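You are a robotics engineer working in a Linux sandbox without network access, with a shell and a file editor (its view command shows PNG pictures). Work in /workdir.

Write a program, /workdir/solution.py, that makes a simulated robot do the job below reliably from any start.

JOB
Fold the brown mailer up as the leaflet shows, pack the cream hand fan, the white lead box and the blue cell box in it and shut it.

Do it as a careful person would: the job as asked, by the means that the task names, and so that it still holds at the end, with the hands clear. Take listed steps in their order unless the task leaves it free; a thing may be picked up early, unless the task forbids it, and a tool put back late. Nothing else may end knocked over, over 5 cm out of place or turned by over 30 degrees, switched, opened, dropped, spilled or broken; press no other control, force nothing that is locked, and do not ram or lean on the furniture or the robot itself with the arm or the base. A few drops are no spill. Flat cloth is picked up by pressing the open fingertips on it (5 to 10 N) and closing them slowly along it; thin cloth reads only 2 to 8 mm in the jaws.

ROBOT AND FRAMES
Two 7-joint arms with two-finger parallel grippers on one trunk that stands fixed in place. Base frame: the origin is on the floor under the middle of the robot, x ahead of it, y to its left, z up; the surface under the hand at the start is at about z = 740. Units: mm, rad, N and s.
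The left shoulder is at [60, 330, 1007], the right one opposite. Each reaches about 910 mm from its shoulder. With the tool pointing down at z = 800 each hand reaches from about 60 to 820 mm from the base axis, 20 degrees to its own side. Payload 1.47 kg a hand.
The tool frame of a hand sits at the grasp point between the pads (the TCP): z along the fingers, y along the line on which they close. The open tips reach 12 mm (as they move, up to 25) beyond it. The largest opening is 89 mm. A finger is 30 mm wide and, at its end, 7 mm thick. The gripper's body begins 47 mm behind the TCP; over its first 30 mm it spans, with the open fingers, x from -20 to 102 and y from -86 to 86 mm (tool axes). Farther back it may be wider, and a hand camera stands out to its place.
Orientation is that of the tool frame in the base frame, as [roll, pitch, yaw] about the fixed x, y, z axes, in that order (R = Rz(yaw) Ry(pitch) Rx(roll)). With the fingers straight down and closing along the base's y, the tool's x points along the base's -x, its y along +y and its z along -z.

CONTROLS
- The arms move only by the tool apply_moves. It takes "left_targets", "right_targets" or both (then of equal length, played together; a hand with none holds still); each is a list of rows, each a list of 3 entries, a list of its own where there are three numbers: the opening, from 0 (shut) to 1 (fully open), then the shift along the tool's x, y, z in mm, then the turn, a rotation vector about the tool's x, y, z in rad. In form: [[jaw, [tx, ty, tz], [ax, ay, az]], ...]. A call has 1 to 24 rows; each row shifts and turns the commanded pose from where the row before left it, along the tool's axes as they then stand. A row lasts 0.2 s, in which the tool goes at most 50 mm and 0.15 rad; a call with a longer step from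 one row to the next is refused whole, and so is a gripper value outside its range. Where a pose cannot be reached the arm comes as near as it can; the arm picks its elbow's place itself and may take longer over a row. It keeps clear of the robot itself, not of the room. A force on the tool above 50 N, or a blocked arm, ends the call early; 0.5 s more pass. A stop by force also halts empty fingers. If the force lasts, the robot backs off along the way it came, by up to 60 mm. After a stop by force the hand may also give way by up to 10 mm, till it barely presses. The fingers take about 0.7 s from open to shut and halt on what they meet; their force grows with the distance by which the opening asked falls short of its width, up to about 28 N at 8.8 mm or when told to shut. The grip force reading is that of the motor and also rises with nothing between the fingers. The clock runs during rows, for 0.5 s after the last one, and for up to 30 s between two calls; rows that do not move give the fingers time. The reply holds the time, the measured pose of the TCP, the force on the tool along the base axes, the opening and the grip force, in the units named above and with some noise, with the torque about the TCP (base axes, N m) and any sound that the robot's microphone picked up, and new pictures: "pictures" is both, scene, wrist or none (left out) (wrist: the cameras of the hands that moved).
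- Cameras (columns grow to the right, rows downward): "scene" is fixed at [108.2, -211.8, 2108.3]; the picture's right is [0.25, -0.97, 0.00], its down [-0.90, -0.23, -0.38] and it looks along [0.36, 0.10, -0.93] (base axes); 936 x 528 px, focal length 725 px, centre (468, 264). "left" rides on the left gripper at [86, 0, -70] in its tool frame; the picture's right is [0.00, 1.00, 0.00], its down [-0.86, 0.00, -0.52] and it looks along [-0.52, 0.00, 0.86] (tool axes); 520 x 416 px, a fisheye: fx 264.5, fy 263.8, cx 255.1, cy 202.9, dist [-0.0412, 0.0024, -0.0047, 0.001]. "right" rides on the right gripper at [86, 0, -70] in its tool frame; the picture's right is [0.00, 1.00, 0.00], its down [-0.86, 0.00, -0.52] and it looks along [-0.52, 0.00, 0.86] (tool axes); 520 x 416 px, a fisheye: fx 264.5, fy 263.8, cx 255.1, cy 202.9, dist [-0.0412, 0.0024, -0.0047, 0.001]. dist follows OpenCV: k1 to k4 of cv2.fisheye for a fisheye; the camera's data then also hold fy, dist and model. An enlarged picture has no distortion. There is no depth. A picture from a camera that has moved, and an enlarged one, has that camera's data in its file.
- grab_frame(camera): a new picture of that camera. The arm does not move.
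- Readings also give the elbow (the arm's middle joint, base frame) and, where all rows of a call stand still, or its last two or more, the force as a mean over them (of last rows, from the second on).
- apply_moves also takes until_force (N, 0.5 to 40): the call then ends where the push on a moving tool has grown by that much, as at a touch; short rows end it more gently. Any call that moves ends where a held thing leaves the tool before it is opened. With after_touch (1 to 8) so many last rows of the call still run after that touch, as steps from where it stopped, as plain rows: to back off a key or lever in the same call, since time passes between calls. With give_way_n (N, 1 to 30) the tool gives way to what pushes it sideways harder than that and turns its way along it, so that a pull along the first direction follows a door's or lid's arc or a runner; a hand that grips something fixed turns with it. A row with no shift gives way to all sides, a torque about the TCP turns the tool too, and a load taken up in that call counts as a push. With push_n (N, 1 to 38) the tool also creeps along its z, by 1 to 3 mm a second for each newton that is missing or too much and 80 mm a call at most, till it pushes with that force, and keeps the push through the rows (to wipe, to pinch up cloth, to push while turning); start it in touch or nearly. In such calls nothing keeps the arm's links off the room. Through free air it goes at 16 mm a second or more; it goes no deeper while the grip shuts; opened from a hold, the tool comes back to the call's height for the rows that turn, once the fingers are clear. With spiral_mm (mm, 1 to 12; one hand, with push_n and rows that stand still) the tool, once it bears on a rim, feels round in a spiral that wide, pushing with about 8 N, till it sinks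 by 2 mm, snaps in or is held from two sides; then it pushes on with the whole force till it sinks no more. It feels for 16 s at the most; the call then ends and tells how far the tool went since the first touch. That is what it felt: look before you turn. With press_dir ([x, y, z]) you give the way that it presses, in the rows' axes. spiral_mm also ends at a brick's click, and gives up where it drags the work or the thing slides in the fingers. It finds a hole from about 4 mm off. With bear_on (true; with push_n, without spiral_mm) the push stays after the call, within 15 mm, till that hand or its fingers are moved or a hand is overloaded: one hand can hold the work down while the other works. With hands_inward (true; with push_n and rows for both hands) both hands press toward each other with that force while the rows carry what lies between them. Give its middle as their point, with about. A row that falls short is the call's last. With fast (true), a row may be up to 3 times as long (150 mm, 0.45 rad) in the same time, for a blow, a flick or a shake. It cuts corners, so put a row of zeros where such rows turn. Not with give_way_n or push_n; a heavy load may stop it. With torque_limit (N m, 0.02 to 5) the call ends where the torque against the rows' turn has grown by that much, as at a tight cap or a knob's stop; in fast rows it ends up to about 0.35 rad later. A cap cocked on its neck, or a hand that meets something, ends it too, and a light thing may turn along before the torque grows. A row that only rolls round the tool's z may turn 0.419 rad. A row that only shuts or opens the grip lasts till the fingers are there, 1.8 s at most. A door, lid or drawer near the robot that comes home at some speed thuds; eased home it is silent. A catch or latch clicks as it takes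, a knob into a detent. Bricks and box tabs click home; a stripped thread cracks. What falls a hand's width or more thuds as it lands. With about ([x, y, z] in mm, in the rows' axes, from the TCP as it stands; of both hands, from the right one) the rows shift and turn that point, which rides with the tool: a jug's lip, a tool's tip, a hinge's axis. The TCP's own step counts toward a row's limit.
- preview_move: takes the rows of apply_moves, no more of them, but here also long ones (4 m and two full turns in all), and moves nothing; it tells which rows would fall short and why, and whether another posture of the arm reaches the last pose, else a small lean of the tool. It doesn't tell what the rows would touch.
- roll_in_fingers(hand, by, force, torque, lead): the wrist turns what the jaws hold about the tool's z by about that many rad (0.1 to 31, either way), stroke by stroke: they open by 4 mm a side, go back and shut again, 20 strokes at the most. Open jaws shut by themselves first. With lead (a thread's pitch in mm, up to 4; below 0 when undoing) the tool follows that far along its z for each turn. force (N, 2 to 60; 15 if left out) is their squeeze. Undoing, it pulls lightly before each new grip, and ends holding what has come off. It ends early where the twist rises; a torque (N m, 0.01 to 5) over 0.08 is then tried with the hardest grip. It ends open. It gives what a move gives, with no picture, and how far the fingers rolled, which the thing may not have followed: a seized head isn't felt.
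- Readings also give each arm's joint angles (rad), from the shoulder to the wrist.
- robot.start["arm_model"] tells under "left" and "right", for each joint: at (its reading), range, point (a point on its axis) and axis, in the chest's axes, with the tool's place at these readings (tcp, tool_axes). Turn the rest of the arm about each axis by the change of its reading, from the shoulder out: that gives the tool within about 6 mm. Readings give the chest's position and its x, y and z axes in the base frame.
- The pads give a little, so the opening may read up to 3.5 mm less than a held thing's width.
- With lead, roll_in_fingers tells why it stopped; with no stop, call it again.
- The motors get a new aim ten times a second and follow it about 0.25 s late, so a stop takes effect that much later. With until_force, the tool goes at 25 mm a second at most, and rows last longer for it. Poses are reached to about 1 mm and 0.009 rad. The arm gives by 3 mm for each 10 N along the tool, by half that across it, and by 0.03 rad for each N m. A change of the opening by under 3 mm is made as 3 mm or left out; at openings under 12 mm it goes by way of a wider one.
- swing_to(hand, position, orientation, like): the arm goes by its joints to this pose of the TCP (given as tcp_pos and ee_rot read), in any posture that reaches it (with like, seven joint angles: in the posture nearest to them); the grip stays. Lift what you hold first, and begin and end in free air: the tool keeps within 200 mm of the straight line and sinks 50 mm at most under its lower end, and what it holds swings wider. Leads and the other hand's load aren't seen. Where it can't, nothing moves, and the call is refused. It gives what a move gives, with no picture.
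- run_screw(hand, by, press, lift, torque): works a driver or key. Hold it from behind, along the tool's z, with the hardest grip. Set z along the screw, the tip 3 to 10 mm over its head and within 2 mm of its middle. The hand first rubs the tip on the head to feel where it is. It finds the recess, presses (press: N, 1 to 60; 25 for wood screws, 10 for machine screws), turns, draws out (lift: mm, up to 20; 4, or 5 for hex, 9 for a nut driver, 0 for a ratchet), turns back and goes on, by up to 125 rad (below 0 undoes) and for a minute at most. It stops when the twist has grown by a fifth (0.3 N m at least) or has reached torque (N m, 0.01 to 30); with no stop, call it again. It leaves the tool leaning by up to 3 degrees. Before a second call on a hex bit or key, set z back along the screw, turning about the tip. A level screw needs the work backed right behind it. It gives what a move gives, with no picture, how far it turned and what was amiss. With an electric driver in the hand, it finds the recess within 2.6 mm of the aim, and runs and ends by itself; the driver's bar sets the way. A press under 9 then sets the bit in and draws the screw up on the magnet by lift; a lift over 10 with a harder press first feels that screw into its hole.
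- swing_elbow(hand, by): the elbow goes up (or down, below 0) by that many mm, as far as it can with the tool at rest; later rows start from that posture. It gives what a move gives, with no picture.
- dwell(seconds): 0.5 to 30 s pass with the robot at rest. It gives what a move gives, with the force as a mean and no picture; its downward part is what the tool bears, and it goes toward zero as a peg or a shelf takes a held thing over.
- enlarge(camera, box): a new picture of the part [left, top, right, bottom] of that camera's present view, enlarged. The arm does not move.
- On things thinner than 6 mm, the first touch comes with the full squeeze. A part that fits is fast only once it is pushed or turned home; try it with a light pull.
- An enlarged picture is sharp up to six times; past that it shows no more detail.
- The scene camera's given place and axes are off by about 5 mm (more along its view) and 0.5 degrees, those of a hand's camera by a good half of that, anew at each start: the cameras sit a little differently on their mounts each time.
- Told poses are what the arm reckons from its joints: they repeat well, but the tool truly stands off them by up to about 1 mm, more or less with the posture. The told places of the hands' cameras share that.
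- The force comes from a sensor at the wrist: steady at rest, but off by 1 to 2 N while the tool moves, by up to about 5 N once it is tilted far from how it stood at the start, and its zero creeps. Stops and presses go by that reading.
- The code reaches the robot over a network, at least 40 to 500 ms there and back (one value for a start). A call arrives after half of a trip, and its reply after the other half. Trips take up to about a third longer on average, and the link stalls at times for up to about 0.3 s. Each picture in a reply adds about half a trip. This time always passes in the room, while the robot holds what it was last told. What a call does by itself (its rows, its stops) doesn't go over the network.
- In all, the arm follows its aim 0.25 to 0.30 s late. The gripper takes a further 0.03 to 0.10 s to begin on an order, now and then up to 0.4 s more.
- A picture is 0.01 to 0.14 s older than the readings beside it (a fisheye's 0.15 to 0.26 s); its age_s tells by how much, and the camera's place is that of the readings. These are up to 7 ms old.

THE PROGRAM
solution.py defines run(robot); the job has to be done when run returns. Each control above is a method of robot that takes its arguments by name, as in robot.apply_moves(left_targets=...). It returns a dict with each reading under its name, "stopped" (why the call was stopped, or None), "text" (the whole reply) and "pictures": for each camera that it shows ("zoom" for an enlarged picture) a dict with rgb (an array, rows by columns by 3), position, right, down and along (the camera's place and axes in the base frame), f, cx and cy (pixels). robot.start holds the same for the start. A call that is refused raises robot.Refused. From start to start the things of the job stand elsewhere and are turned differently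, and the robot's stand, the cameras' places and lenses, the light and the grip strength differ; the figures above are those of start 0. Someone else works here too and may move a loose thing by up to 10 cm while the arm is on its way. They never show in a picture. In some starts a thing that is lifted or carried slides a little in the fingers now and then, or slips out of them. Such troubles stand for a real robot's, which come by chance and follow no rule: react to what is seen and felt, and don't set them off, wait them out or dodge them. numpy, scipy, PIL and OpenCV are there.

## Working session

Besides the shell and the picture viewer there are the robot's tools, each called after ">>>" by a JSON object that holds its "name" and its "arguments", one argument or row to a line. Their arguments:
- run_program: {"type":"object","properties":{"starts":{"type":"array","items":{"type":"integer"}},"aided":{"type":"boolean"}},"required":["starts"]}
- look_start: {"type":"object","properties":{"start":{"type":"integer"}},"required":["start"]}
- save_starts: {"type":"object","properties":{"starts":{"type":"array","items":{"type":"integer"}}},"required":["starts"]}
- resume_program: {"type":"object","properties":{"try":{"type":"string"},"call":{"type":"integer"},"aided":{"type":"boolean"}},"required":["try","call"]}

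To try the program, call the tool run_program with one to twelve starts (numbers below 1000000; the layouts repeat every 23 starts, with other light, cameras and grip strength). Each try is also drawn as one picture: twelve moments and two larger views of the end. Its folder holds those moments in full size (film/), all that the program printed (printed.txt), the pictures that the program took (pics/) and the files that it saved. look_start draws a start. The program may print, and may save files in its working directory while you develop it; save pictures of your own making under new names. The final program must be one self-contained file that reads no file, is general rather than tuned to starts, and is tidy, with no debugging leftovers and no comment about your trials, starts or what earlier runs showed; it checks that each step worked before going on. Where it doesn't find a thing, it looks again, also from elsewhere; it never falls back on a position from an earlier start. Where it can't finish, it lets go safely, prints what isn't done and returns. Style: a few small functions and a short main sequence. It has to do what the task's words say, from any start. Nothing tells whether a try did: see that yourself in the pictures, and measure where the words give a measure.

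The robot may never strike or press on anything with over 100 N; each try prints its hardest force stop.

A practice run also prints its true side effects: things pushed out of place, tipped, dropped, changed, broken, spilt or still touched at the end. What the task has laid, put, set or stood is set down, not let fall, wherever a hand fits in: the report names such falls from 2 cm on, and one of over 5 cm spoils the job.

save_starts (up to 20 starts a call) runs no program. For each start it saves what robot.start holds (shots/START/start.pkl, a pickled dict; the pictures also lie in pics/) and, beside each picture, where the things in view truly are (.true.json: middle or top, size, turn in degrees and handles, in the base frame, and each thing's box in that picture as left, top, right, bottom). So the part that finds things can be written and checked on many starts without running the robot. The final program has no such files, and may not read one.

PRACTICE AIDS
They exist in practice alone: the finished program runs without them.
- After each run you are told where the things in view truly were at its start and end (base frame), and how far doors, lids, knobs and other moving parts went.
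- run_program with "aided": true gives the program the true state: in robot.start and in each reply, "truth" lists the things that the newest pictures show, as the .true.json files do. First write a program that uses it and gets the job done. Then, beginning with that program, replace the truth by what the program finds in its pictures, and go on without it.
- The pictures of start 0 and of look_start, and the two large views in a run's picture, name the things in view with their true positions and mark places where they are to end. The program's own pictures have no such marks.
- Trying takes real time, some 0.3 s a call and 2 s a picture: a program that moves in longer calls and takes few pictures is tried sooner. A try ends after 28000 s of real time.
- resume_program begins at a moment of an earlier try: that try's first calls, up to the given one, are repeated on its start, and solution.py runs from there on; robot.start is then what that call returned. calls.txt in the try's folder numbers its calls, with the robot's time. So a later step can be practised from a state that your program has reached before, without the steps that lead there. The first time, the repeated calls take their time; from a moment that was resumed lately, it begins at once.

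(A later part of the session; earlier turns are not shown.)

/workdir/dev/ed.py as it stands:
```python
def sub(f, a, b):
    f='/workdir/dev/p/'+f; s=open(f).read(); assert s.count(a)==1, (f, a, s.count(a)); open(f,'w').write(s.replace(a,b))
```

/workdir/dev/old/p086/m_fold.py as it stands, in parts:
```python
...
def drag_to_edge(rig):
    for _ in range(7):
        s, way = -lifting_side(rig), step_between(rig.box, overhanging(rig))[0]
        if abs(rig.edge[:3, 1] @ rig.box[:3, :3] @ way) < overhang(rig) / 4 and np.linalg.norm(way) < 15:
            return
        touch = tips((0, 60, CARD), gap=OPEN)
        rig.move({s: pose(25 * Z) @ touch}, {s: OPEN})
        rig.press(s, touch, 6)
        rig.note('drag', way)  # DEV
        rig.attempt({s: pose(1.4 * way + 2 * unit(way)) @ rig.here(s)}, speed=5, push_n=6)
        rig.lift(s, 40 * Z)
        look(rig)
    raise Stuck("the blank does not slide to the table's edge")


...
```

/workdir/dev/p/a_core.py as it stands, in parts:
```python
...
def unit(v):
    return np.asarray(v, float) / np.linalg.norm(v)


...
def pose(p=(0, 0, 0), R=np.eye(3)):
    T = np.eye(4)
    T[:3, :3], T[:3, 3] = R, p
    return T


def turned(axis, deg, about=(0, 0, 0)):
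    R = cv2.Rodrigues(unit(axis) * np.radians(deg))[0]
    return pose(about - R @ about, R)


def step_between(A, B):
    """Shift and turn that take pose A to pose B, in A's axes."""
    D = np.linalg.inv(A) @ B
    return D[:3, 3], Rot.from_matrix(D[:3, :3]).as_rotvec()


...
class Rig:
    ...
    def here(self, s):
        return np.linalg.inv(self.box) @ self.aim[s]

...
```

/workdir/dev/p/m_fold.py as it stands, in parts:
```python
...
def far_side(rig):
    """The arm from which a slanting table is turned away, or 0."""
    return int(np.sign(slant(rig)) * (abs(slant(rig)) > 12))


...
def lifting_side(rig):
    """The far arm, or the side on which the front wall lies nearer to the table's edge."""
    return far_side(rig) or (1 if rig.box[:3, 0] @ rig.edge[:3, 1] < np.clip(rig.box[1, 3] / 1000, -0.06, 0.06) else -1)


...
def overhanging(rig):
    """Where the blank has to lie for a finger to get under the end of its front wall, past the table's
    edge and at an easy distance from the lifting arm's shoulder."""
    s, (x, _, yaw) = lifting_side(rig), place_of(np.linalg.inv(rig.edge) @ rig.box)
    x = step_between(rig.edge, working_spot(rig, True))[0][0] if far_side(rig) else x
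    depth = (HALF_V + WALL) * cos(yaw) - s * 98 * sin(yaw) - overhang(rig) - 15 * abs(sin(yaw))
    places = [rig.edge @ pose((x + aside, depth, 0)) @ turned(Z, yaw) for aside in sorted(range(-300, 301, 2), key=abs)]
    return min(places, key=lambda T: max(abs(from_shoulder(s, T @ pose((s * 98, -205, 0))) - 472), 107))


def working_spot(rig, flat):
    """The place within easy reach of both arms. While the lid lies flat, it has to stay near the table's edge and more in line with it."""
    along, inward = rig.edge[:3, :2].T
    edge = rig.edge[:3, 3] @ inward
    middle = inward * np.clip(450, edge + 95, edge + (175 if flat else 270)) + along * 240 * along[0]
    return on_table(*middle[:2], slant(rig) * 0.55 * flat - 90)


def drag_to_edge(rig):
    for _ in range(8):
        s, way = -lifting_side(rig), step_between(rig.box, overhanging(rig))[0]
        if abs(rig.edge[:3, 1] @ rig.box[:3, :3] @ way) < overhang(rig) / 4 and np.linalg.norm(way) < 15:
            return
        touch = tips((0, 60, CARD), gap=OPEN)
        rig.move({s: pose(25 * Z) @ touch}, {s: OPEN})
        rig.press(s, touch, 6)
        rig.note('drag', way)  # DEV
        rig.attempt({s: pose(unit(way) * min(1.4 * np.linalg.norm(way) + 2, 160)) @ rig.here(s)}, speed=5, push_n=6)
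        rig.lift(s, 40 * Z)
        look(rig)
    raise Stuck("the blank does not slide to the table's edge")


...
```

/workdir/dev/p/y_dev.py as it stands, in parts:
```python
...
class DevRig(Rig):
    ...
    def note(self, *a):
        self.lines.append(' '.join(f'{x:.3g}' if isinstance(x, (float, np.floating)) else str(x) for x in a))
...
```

```bash
cd /workdir; python3 - <<'E'
import sys; sys.path.insert(0,'dev')
from ed import sub
sub('m_fold.py', "    yaw = yaw if s * yaw < 4 else 0\n", "    x = step_between(rig.edge, working_spot(rig, True))[0][0] if far_side(rig) else x\n")
sub('m_fold.py', "s, (way, turn) = -lifting_side(rig), step_between(rig.box, overhanging(rig))", "s, way = -lifting_side(rig), step_between(rig.box, overhanging(rig))[0]")
sub('m_fold.py', " and abs(turn[2]) < 0.05:", ":")
sub('m_fold.py', "rig.note('drag', way, turn)", "rig.note('drag', way)")
sub('m_fold.py', "pose(1.4 * way + 2 * unit(way)) @ turned(Z, 1.2 * np.degrees(turn[2])) @ rig.here(s)}, speed=5, turn=0.03, push_n=6)", "pose(unit(way) * min(1.4 * np.linalg.norm(way) + 2, 160)) @ rig.here(s)}, speed=5, push_n=6)")
sub('m_fold.py', """    for _ in range(7):
        s, way""", """    for _ in range(8):
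        s, way""")
E
dev/mk; python3 dev/mock.py 18 | cut -c1-500; grep -n -B3 -m1 "== raise the front" runs/088_start18/log.txt | cut -c1-150; grep -E "moved .*(fan|box)" runs/088_start18/log.txt | tail -3
```

```text
18 450 536s 289 calls 1 parked {} tilts {'pinch_front_wall:842r': 1, 'fold_ears:938r': 3, 'fold_ears:937r': 1, 'fold_side:982r': 7, 'fold_side:984r': 7, 'fold_side:985r': 7, 'fold_wings:1008r': 2, 'fold_tuck:1035l': 3, 'lead_flap_in:1057r': 14, 'lead_flap_in:1058r': 18, 'lead_flap_in:1063r': 14} 
81-43 t118 view_from:449 l[-241  -40  299] F[0 1 1] g29 r[ 197 -212  310] F[0 0 0] g89
82-46 t122 view_from:452 l[-244  -46  310] F[0 1 2] g89 r[ 197 -212  310] F[0 0 0] g89
83-LOOK [422.2 476.8 -25.3] moved [-0.5  0.6  0.1] miss 0.005 seen 0.95 l=-0 f=1 b=-0 | true d=[1.6 0.9 0.3] t0 
84:== raise the front wall
   moved blue cell box [-389.2   54.6   64. ] yaw 85.3 tilt 0
   moved blue cell box [-389.6   55.5   26. ] yaw 85.3 tilt 0
   moved blue cell box [-389.6   55.5   11. ] yaw 85.3 tilt 0
```

```bash
cd /workdir; dev/rp 088_start18 46
```

```text
REPLAY = ('088_start18', 46)
```

>>> {"name": "resume_program", "arguments": {
  "try": "088_start18",
  "call": 46,
  "aided": true
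}}

```text
start 18: the program ran to its end; ended at 341 s after 89 calls; force stops 0; side effects: none; picture: runs/089_start18/film.png
truly, at the start (base frame, mm): brown mailer middle [424.0, 477.0, 741.0], turned -25.0 degrees; cream hand fan middle [313.0, 741.0, 761.0], turned -75.0 degrees; brown mailer inside top [425.0, 480.0, 743.0], turned -25.0 degrees; white lead box middle [576.0, 190.0, 750.0], turned 52.0 degrees; blue cell box middle [709.0, 331.0, 751.0], turned 60.0 degrees; brown mailer front wall middle [376.0, 377.0, 741.0], turned to 0.0 degrees (shut 90.0, open 0.0); brown mailer left front ear middle [241.0, 442.0, 741.0], turned to -0.0 degrees (shut 90.0, open 0.0); brown mailer left outer wall middle [286.0, 542.0, 741.0], turned to 0.0 degrees (shut 90.0, open 0.0); brown mailer left wall top middle [252.0, 558.0, 741.0], turned to 0.0 degrees (shut 90.0, open 0.0); brown mailer left inner wall middle [219.0, 574.0, 741.0], turned to 0.0 degrees (shut 90.0, open 0.0); brown mailer back wall middle [471.0, 577.0, 741.0], turned to -0.0 degrees (shut 90.0, open 0.0); brown mailer left back ear middle [335.0, 640.0, 741.0], turned to 0.0 degrees (shut 90.0, open 0.0); brown mailer right front ear middle [512.0, 314.0, 741.0], turned to -0.0 degrees (shut 90.0, open 0.0); brown mailer right outer wall middle [561.0, 411.0, 741.0], turned to 0.0 degrees (shut 90.0, open 0.0); brown mailer right wall top middle [595.0, 396.0, 741.0], turned to 0.0 degrees (shut 90.0, open 0.0); brown mailer right back ear middle [606.0, 511.0, 741.0], turned to 0.0 degrees (shut 90.0, open 0.0)
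truly, at the end (base frame, mm): brown mailer middle [496.0, 262.0, 741.0], turned -26.0 degrees; cream hand fan middle [253.0, 786.0, 761.0], turned -75.0 degrees; brown mailer inside top [498.0, 265.0, 743.0], turned -26.0 degrees; white lead box middle [144.0, 627.0, 750.0], turned 52.0 degrees; blue cell box middle [94.0, 693.0, 751.0], turned 60.0 degrees; brown mailer right front ear middle [592.0, 117.0, 772.0], turned to -3.9 degrees (shut 90.0, open 0.0); brown mailer left back ear middle [410.0, 426.0, 742.0], turned to 0.0 degrees (shut 90.0, open 0.0); brown mailer left inner wall middle [293.0, 361.0, 742.0], turned to -0.0 degrees (shut 90.0, open 0.0); brown mailer left wall top middle [326.0, 345.0, 742.0], turned to 0.0 degrees (shut 90.0, open 0.0); brown mailer front wall middle [459.0, 185.0, 774.0], turned to 74.0 degrees (shut 90.0, open 0.0); brown mailer left outer wall middle [359.0, 329.0, 741.0], turned to 0.0 degrees (shut 90.0, open 0.0); brown mailer left lid wing middle [474.0, 519.0, 742.0], turned to 0.2 degrees (shut 90.0, open 0.0); brown mailer left front ear middle [323.0, 248.0, 772.0], turned to -3.9 degrees (shut 90.0, open 0.0); brown mailer right outer wall middle [633.0, 195.0, 742.0], turned to 0.0 degrees (shut 90.0, open 0.0); brown mailer right wall top middle [667.0, 178.0, 742.0], turned to -0.0 degrees (shut 90.0, open 0.0); brown mailer right inner wall middle [700.0, 162.0, 742.0], turned to -0.0 degrees (shut 90.0, open 0.0)
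truly, parts that move: brown mailer front wall turns from 90 (shut) to 0 (open) degrees: 0 at the start, 0 to 143.1 on the way, 74 at the end; brown mailer left front ear turns from 90 (shut) to 0 (open) degrees: -0 at the start, -17 to -0 on the way, -3.9 at the end; brown mailer left outer wall turns from 90 (shut) to 0 (open) degrees: 0 at the start, 0 to 0 on the way, 0 at the end; brown mailer left wall top turns from 90 (shut) to 0 (open) degrees: 0 at the start, 0 to 0 on the way, 0 at the end; brown mailer left inner wall turns from 90 (shut) to 0 (open) degrees: 0 at the start, 0 to 0 on the way, -0 at the end; brown mailer back wall turns from 90 (shut) to 0 (open) degrees: -0 at the start, -0 to 0.7 on the way, -0 at the end; brown mailer left back ear turns from 90 (shut) to 0 (open) degrees: 0 at the start, 0 to 0 on the way, 0 at the end; brown mailer right front ear turns from 90 (shut) to 0 (open) degrees: -0 at the start, -17 to -0 on the way, -3.9 at the end
Trouble in trying to raise the back wall: an arm falls short of its aim
Stopped: the mailer does not look as it should. Not done: raise walls, turn ears in, lock sides, pack items, bend lid flaps, shut lid
['== raise the back wall'] 240s real
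```

```bash
cd /workdir; sed -n '/== raise the front/,$p' runs/089_start18/log.txt | grep -E "LOOK|==|!!|set down|^drag|slid|felt|lid top" | grep -v "was asked\|by asked" | sed 's/miss/m/; s/seen/s/; s/moved/mv/' | cut -c1-200 | head -50
```

```text
== raise the front wall
drag [ 159.8 -173.5    0. ]
LOOK [440.5 382.8 -24.2] mv [ 56.7 -77.1   1. ] m 0.008 s 0.95 l=1 f=34 b=-1 | true d=[ 2.1 -1.1  0.2] t0 
drag [ 100.3 -100.8    0. ]
LOOK [460.1 298.6 -24.9] mv [ 52.4 -68.8  -0.7] m 0.005 s 0.97 l=-1 f=4 b=-0 | true d=[ 2.   0.3 -0.1] t0 
drag [ 48.9 -29.7   0. ]
78 t203 view_from:449 l[-224  -43  307] F[0 0 2] g89 r[ 197 -136  309] F[0 0 0] g89 !! left hand out of reach, approached as far as the arm can: row 7 (row 7: the arm would meet the robot's body; shor
LOOK [477.7 264.7 -24.8] mv [ 30.3 -23.3   0.1] m 0.004 s 0.97 l=0 f=4 b=-0 | true d=[ 1.5 -0.1 -0.2] t0 
drag [18.5 -6.7  0. ]
89 t222 view_from:449 l[-240  -44  310] F[0 0 2] g89 r[ 194 -133  310] F[-1 -1  0] g89 !! left hand out of reach, approached as far as the arm can: row 6 (row 6: the arm would meet the robot's body; s
LOOK [486.2 254.9 -24.7] mv [11.8 -5.4  0.1] m 0.004 s 0.97 l=0 f=2 b=-0 | true d=[ 1.1 -0.5 -0.3] t0 
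felt -1.18
106 t258 unwind:200 l[-281  -65  335] F[0 0 1] g89 !! left hand out of reach, approached as far as the arm can: row 11 (row 11: the arm would meet the robot's body; short by 24.0 mm and 0.122 rad)
107 t259 view_from:449 l[-280  -65  334] F[0 0 1] g89 r[138 -94 257] F[-1  0  0] g89 !! left hand out of reach, approached as far as the arm can: row 2 (row 2: the arm would meet the robot's body; sho
LOOK [487.4 256.6 -24.2] mv [0.4 2.1 0.5] m 0.007 s 0.83 l=0 f=73 b=-1 | true d=[ 2.1 -0.8  0.2] t0 fw=74 lfe=-4 rfe=-4
== raise the back wall
114 t273 slide:852 l[-170 -251  334] F[0 0 1] g89 r[ 92 -39  43] F[0 0 1] g3 !! left hand out of reach, approached as far as the arm can: row 1 (row 1: the arm would meet the robot's body; short by 16
116 t276 let_go:215 l[-171 -268  375] F[0 0 1] g89 !! left hand out of reach, approached as far as the arm can: row 3 (row 3: joint 3, 7 at its end (1 is at the shoulder); short by 10.0 mm and 0.0 rad
119 t281 unwind:200 l[-177 -258  374] F[0 0 1] g89 !! left hand out of reach, approached as far as the arm can: row 1 (row 1: joint 3, 7 at its end (1 is at the shoulder); short by 23.0 mm and 0.087 r
LOOK [579.9 337.4 -65.8] mv [-35.7  99.7  -0.4] m 0.311 s 0.99 l=87 f=7 b=34 rbe=-113 lbe=1 | true d=[  34.3 -107.5   39.8] t0 fw=74 lfe=-4 rfe=-4
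LOOK [577.6 338.7 -67.7] mv [-37.8  98.1  -2.4] m 0.264 s 0.99 l=-84 f=10 b=27 rbe=-116 lbe=8 | true d=[  40.1 -104.6   41.7] t0 fw=74 lfe=-4 rfe=-4
LOOK [577.9 341.1 -66.4] mv [-39.9  99.3  -1.1] m 0.303 s 0.99 l=91 f=9 b=30 rbe=143 lbe=3 | true d=[  39.7 -106.7   40.4] t0 fw=74 lfe=-4 rfe=-4
LOOK [579.4 340.6 -68.9] mv [-38.8 100.5  -3.6] m 0.261 s 0.99 l=-89 f=8 b=31 rbe=-117 lbe=7 | true d=[  43.3 -106.1   42.9] t0 fw=74 lfe=-4 rfe=-4
LOOK [568.3 355.2 -73.1] mv [-56.7  96.6  -7.8] m 0.276 s 0.97 l=81 f=10 b=42 rbe=30 lbe=-3 | true d=[ 68.1 -96.3  47.1] t0 fw=74 lfe=-4 rfe=-4
LOOK [563.5 333.3 -62. ] mv [-38.8  83.    3.3] m 0.270 s 0.98 l=-66 f=16 b=21 rbe=-112 lbe=5 | true d=[ 31.2 -93.   36. ] t0 fw=74 lfe=-4 rfe=-4
LOOK [574.2 337.1 -67.8] mv [-37.8  94.4  -2.5] m 0.295 s 0.97 l=109 f=10 b=14 rbe=131 lbe=-1 | true d=[  39.9 -100.8   41.8] t0 fw=74 lfe=-4 rfe=-4
LOOK [562.1 334.9 -61.3] mv [-40.8  82.4   4. ] m 0.259 s 0.98 l=-55 f=15 b=13 rbe=-112 lbe=7 | true d=[ 32.2 -92.9  35.3] t0 fw=74 lfe=-4 rfe=-4
LOOK [579.8 337.4 -66.2] mv [-35.7  99.6  -0.8] m 0.312 s 0.99 l=90 f=11 b=32 rbe=-113 lbe=1 | true d=[  35.  -107.2   40.2] t0 fw=74 lfe=-4 rfe=-4
LOOK [575.  336.7 -68.1] mv [-37.1  94.9  -2.8] m 0.269 s 0.99 l=-88 f=9 b=30 rbe=-116 lbe=9 | true d=[  39.9 -101.2   42.1] t0 fw=74 lfe=-4 rfe=-4
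LOOK [578.4 339.3 -67.5] mv [-38.   99.1  -2.1] m 0.304 s 0.99 l=96 f=10 b=26 rbe=-121 lbe=7 | true d=[  39.8 -105.8   41.5] t0 fw=74 lfe=-4 rfe=-4
LOOK [574.6 336.8 -67.4] mv [-37.3  94.6  -2.1] m 0.270 s 0.99 l=-81 f=10 b=26 rbe=-121 lbe=9 | true d=[  38.8 -101.3   41.4] t0 fw=74 lfe=-4 rfe=-4
```

```bash
cd /workdir; ls; ls dev dev/p dev/old; dev/rp; wc -l dev/p/*.py; cat dev/mk dev/final dev/rp
```

```text
__pycache__
dev
pics
runs
shots
solution.py
start0
dev:
blank.png
blankview.py
c1.py
c2.py
col.py
cut
ds.pkl
ds.py
e1.py
e2.py
e3.py
e4.py
e5.py
e6.py
e7.py
e8.py
ed.py
final
flips.py
g1.png
g2.png
gist
gripview.py
handview.py
hold.py
jn.py
jv.py
kin_test.py
layout.py
leaf.png
lg
lib0.py
lidsim
m_fold_keep.py
minisim.py
mk
mk.sh
mock.py
msim.py
off.py
old
orthos.png
orthos.py
p
poses.pkl
pr
rp
scenes0.png
scenes1.png
scenes2.png
scenes3.png
scenes_rest.png
sheet.png
sheet.py
steps.pkl
study.py
study2.py
study3.py
study4.py
study5.py
study6.py
survey.py
t1.py
t10.py
t2.py
t9.py
tape.py
v1.py
v2.py
v3.py
v4.py
v5.py
v6.py
vt.py

dev/old:
p035
p040
p044
p048
p053
p054
p056
p081
p086

dev/p:
a_core.py
b_model.py
d_see.py
e_find.py
k_items.py
m_fold.py
n_lid.py
x_main.py
y_dev.py
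REPLAY = None
  233 dev/p/a_core.py
   62 dev/p/b_model.py
  125 dev/p/d_see.py
  187 dev/p/e_find.py
  146 dev/p/k_items.py
  243 dev/p/m_fold.py
   79 dev/p/n_lid.py
   80 dev/p/x_main.py
   70 dev/p/y_dev.py
 1225 total
#!/bin/bash
cat /workdir/dev/p/*.py > /workdir/solution.py && python3 -m py_compile /workdir/solution.py
#!/bin/bash
# final : the program without the development aids
cd /workdir; cat $(ls dev/p/*.py | grep -v -E "y_dev|z_exp") | grep -v "# DEV" | python3 -c "
import sys,re
open('solution.py','w').write(re.sub(r'\n{4,}', '\n\n\n', sys.stdin.read()))"; python3 -m py_compile solution.py; wc solution.py
#!/bin/bash
# rp RUN N [STAGE] : set the replay point (no arguments: none) and build; with STAGE: begin there without the tape
cd /workdir
if [ -z "$1" ]; then v=None; else v="('$(basename $(ls -d runs/$1* | head -1))', $2${3:+, \"$3\"})"; fi
sed -i "s/^REPLAY = .*/REPLAY = $v/" dev/p/y_dev.py; dev/mk; grep ^REPLAY solution.py
```

```bash
cd /workdir; cat dev/p/a_core.py dev/p/b_model.py
```

```text
"""Folds the brown mailer, packs the fan and the two small boxes in it and shuts it."""
import re
from collections import namedtuple
from contextlib import suppress
from itertools import cycle

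import cv2
import numpy as np
from scipy.spatial.transform import Rotation as Rot

TABLE, OPEN = 740.0, 88.8
HAND = {1: 'right', -1: 'left'}
U, V, Z = np.eye(3)


def unit(v):
    return np.asarray(v, float) / np.linalg.norm(v)


def cos(deg):
    return np.cos(np.radians(deg))


def sin(deg):
    return np.sin(np.radians(deg))


def pose(p=(0, 0, 0), R=np.eye(3)):
    T = np.eye(4)
    T[:3, :3], T[:3, 3] = R, p
    return T


def turned(axis, deg, about=(0, 0, 0)):
    R = cv2.Rodrigues(unit(axis) * np.radians(deg))[0]
    return pose(about - R @ about, R)


def step_between(A, B):
    """Shift and turn that take pose A to pose B, in A's axes."""
    D = np.linalg.inv(A) @ B
    return D[:3, 3], Rot.from_matrix(D[:3, :3]).as_rotvec()


def tip_reach(gap):
    """How far the fingertips stand beyond the TCP at this opening."""
    return np.sqrt(55 ** 2 - (gap / 2 - 8.9) ** 2) - 29.8


def tips(p, lean=(0, 0), cam=V, gap=0, off=(0, 0, 0)):
    """Hand pose with the fingertips (plus off, in tool axes) at p. The hand leans by
    lean degrees toward +u and +v, and its camera stands out toward cam."""
    z = -unit([*np.tan(np.radians(lean)), 1])
    x = unit(cam - z * (cam @ z))
    R = np.column_stack([x, np.cross(z, x), z])
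    return pose(p - R @ (np.array(off) + [0, 0, tip_reach(gap)]), R)


def on_table(x, y, yaw, z=0):
    return pose((x, y, TABLE + z)) @ turned(Z, yaw)


def place_of(T):
    return [T[0, 3], T[1, 3], np.degrees(np.arctan2(T[1, 0], T[0, 0]))]


def to_shoulder(s, T):
    return [60, -330 * s, 1007] - T[:3, 3]


def from_shoulder(s, T):
    return np.linalg.norm(to_shoulder(s, T)[:2])


def stretch(s, T):
    """How far the wrist has to be from the shoulder for this hand pose; a straight arm gives 649."""
    x, y, z = to_shoulder(s, T) @ T[:3, :3]
    return np.hypot(np.hypot(x, y) - 76, z + 247)


def within_reach(s, T):
    """The hand pose, tilted about its tips toward the shoulder as far as its arm needs."""
    for _ in range(25):
        if stretch(s, T) < 622:
            break
        T = turned(np.cross(to_shoulder(s, T), T[:3, 2]), 1, (T @ pose(tip_reach(0) * Z))[:3, 3]) @ T
    return T


def apart(A, B):
    return np.linalg.norm(A[:3, 3] - B[:3, 3])


def between(A, B, share):
    shift, turn = step_between(A, B)
    return A @ pose(shift * share, Rot.from_rotvec(turn * share).as_matrix())


class Stuck(Exception):
    """A step has not worked."""


class Rig:
    """Both arms, moved by poses in the mailer's frame, and all that is known of the scene."""

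    def __init__(self, robot):
        self.robot, self.reading = robot, robot.start
        self.aim = {s: self.measured(s) for s in HAND}
        self.gap = {s: self.opening(s) for s in HAND}
        self.error = {camera: np.zeros(6) for camera in ('scene', 'left', 'right')}
        self.box, self.edge, self.fold, self.clicks = on_table(430, 0, -90), None, {}, 0
        self.items, self.packed = {}, {}

    def call(self, name, **args):
        try:
            self.reading = getattr(self.robot, name)(**args)
        except self.robot.Refused as why:
            raise Stuck(f'{name} was refused: {why}')
        self.clicks += str(self.reading.get('heard')).count('click')

    def pictures(self):
        return sorted(self.reading['pictures'].items())

    def measured(self, s):
        r, h = self.reading, HAND[s]
        return pose(r[h + '_tcp_pos'], Rot.from_euler('xyz', r[h + '_ee_rot']).as_matrix())

    def here(self, s):
        return np.linalg.inv(self.box) @ self.aim[s]

    def opening(self, s):
        return self.reading[HAND[s] + '_finger_gap']

    def force(self, s):
        return self.box[:3, :3].T @ self.reading[HAND[s] + '_contact_force']

    def attempt(self, paths, gaps=None, speed=45, turn=0.14, rest=0, **options):
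        """Take the hands through their lists of poses, all in step. Tells whether they got there."""
        paths = {s: [within_reach(s, self.box @ T) for T in (p if isinstance(p, list) else [p])] for s, p in paths.items()}
        self.gap.update(gaps or {})
        ways = {s: [self.aim[s]] for s in paths}
        for i in range(max(map(len, paths.values()))):
            legs = {s: (ways[s][-1], p[min(i, len(p) - 1)]) for s, p in paths.items()}
            n = int(max(np.max(np.linalg.norm(step_between(*leg), axis=1) / [speed, turn]) for leg in legs.values()) + 0.999) or 1
            for s, leg in legs.items():
                ways[s] += [between(*leg, k / n) for k in range(1, n + 1)]
        ways = {s: way + way[-1:] * rest for s, way in ways.items()}
        last, empty = len(ways[s]) - 1, [HAND[s] for s in HAND if self.gap[s] or self.opening(s) < 1.5]
        for first in range(0, last, 24):
            parts = {s: way[first:first + 25] for s, way in ways.items()}
            rows = {HAND[s] + '_targets': [[min(1.0, self.gap[s] / OPEN), *(x.tolist() for x in step_between(A, B))]
                                           for A, B in zip(part, part[1:])] for s, part in parts.items()}
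            self.call('apply_moves', **rows, **{k: v for k, v in options.items() if k != 'pictures' or first + 24 >= last})
            off = max(apart(part[-1], self.measured(s)) for s, part in parts.items())
            short = self.reading['stopped'] or 'out of reach' in self.reading['text'] and off > 6
            for s, part in parts.items():
                self.aim[s] = self.measured(s) if short or 'push_n' in options else part[-1]
            slipped = re.search(r'row (\d+) \((\w+) hand\): the held thing left', self.reading['stopped'] or '')
            if slipped and slipped[2] in empty:  # the fingers have only brushed something
                ways = {s: [np.linalg.inv(self.box) @ T for T in way[first + int(slipped[1]):]] for s, way in ways.items()}
                return self.attempt(ways, None, speed, turn, **options)
            if short:
                return False
        return True

    def move(self, paths, gaps=None, **options):
        if not self.attempt(paths, gaps, **options):
            raise Stuck(self.reading['stopped'] or 'an arm falls short of its aim')

    def shift(self, s, d, **options):
        self.move({s: pose(d) @ self.here(s)}, **options)

    def grip(self, s, gap):
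        self.attempt({s: self.here(s)}, {s: gap})
        return self.opening(s)

    def bear(self, s, T, force, rest):
        self.attempt({s: T}, rest=rest, push_n=force, bear_on=True, press_dir=(-self.aim[s][2, :3]).tolist())

    def press(self, s, T, force=15, braced=(0, 0, 0)):
        """Bring the tips down to T and keep bearing on what lies there, braced against a coming push."""
        self.move({s: pose(4 * Z) @ T}, speed=12)
        self.bear(s, self.here(s), force, 4)
        self.bear(s, pose((self.force(s) - braced) * [0.45, 0.45, 0]) @ self.here(s), force, 2)

    def lift(self, s, d):
        """Leave a contact; the arm's give is then gone from its reading."""
        self.shift(s, d)
        self.aim[s] = self.measured(s)

    def raise_elbow(self, s):
        with suppress(Stuck):
            self.call('swing_elbow', hand=HAND[s], by=200)

    def unwind(self, s):
        """Bring an arm whose wrist has flipped or whose shoulder has wound up, and so reaches less far, back to its usual posture."""
        joints = self.reading[HAND[s] + '_joint angles']
        if joints[5] < 0 or abs(joints[2]) > 2.2:
            with suppress(Stuck):
                self.move({s: tips((s * 320, -80, 340), (s * 18, -20))})
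                self.swing(s, tips((s * 320, -80, 340)))

    def holds(self, s):
        return self.gap[s] == 0 and self.opening(s) > 12

    def let_go(self):
        """Set down what is carried, free both hands and draw them back along their fingers."""
        for s in HAND:
            self.aim[s] = self.measured(s)
            if self.holds(s):
                self.attempt({s: pose((20 - self.here(s)[2, 3]) * Z) @ self.here(s)}, speed=5, until_force=4)
            if self.gap[s] == 0 and self.opening(s) > 1.5:
                self.grip(s, self.opening(s) + 16)
        for s in sorted(HAND, key=lambda s: -self.here(s)[2, 3]):
            self.attempt({s: self.here(s) @ pose(-70 * Z)}, speed=20)

    def swing(self, s, T):
        """Go to T by the joints, into a posture with the elbow up and the wrist unwound."""
        T = self.box @ T
        aside = np.arctan2(T[1, 3] + 330 * s, T[0, 3] - 60)
        self.call('swing_to', hand=HAND[s], position=T[:3, 3].tolist(), like=[s * aside + 0.2, 0.1, -0.2, 2.1, 0, 1.0, aside],
                  orientation=Rot.from_matrix(T[:3, :3]).as_euler('xyz').tolist())
        self.aim[s] = self.measured(s)


def tried(rig, what, action):
    """Gives what the action gives; where it gets stuck, the hands let go."""
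    rig.note('==', what)  # DEV
    try:
        return action(rig)
    except Stuck as trouble:
        print(f'Trouble in trying to {what}:', trouble)
        rig.let_go()

# The mailer's frame: u to the right, v toward the lid, z up, from the middle of the floor's underside.
HALF_U, HALF_V, CARD, WALL, FLAP_END = 118.2, 76.4, 2.8, 67.0, 259.5
PANELS = {  # parent, a point of the crease, and the outline of the flat blank's right half
    'floor': (None, None, [(0, -76.4), (118.2, -76.4), (118.2, 76.4), (0, 76.4)]),
    'front': ('floor', -HALF_V * V, [(0, -76.4), (115.1, -76.4), (115.1, -143.5), (11, -143.5), (0, -133)]),
    'back': ('floor', HALF_V * V, [(0, 76.4), (115.1, 76.4), (115.1, 144.9), (0, 144.9)]),
    'front_ear': ('front', 115.1 * U, [(115.1, -78), (186.5, -78), (186.5, -126), (162, -138.5), (115.1, -142)]),
    'back_ear': ('back', 115.1 * U, [(115.1, 78), (186.5, 78), (186.5, 126), (162, 138.5), (115.1, 142)]),
    'outer': ('floor', HALF_U * U, [(118.2, -76.4), (186.2, -76.4), (186.2, 76.4), (118.2, 76.4)]),
    'top': ('outer', 186.2 * U, [(186.2, -73), (193.1, -73), (193.1, 73), (186.2, 73)]),
    'inner': ('top', 193.1 * U, [(193.1, -73), (258, -71), (260.5, -50), (260.5, 50), (258, 71), (193.1, 73)]),
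    'lid': ('back', 144.9 * V, [(0, 144.9), (107.5, 144.9), (107.5, 294), (0, 294)]),
    'wing': ('lid', 107.5 * U, [(107.5, 147), (122, 150), (144, 170), (165.5, 207), (165.5, 266), (107.5, 287)]),
    'tuck': ('lid', 294 * V, [(0, 294), (102.5, 294), (102.5, 337), (95, 350), (82, 356), (0, 356)])}


def panel(name, s=1, **fold):
    """Pose of a panel on side s, with the named creases bent by so many degrees."""
    parent, crease, _ = PANELS[name]
    if parent is None:
        return np.eye(4)
    crease = crease * [s, 1, 1]
    bend = fold.get(name, fold.get(f'{HAND[s]}_{name}', 0))
    return panel(parent, s, **fold) @ turned((crease[1], -crease[0], 0), bend, crease + CARD / 2 * Z)


def slab(outline, low, high):
    return np.array([(x, y, z, 1.0) for x, y in outline for z in (low, high)])


def mailer_solids(place, **fold):
    return [slab(outline, 0, CARD) * [s, 1, 1, 1] @ (place @ panel(name, s, **fold)).T
            for name, (_, _, outline) in PANELS.items() for s in HAND]


def against(P, at, lean, cam=V):
    """Shut fingertips against the outer face of the panel with pose P, at a point of the flat blank."""
    T, outside = tips((P @ [*at, CARD / 2, 1])[:3], lean, cam), -P[:3, 2]
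    return pose(outside * (3 + np.abs(outside @ T[:3, :2]) @ [13, 5])) @ T



def bar(first, last, width, low, high):
    return slab([(x, y) for x in (first, last) for y in (-width / 2, width / 2)], low, high)


def disc(x, radius, low, high):
    return slab([(x + radius * cos(a), radius * sin(a)) for a in range(0, 360, 15)], low, high)


# Hand, colours, convex solids, the grip (along the item, width, height of the tips) and the place in the mailer (u, v, turn).
Item = namedtuple('Item', 'hand colours solids along width height berth')
ITEMS = {
    'cream hand fan': Item(-1, ['pale'], [np.vstack([disc(49.5, 47, 3, 8), disc(49.5, 35, 0, 41)]),
                                          np.vstack([bar(-93, 10, 36, 2, 8), bar(-76, 10, 36, 8, 28)])], -18, 36, 8, (-9, 9, 210)),
    'white lead box': Item(1, ['pale'], [bar(-37, 37, 30, 0, 20)], 0, 30, 11, (48, -46, 0)),
    'blue cell box': Item(1, ['blue', 'pale'], [bar(-37, 37, 22, 0, 22)], 13, 22, 12, (52, -3, 18))}


def item_solids(name, place):
    return [corners @ place.T for corners in ITEMS[name].solids]
```

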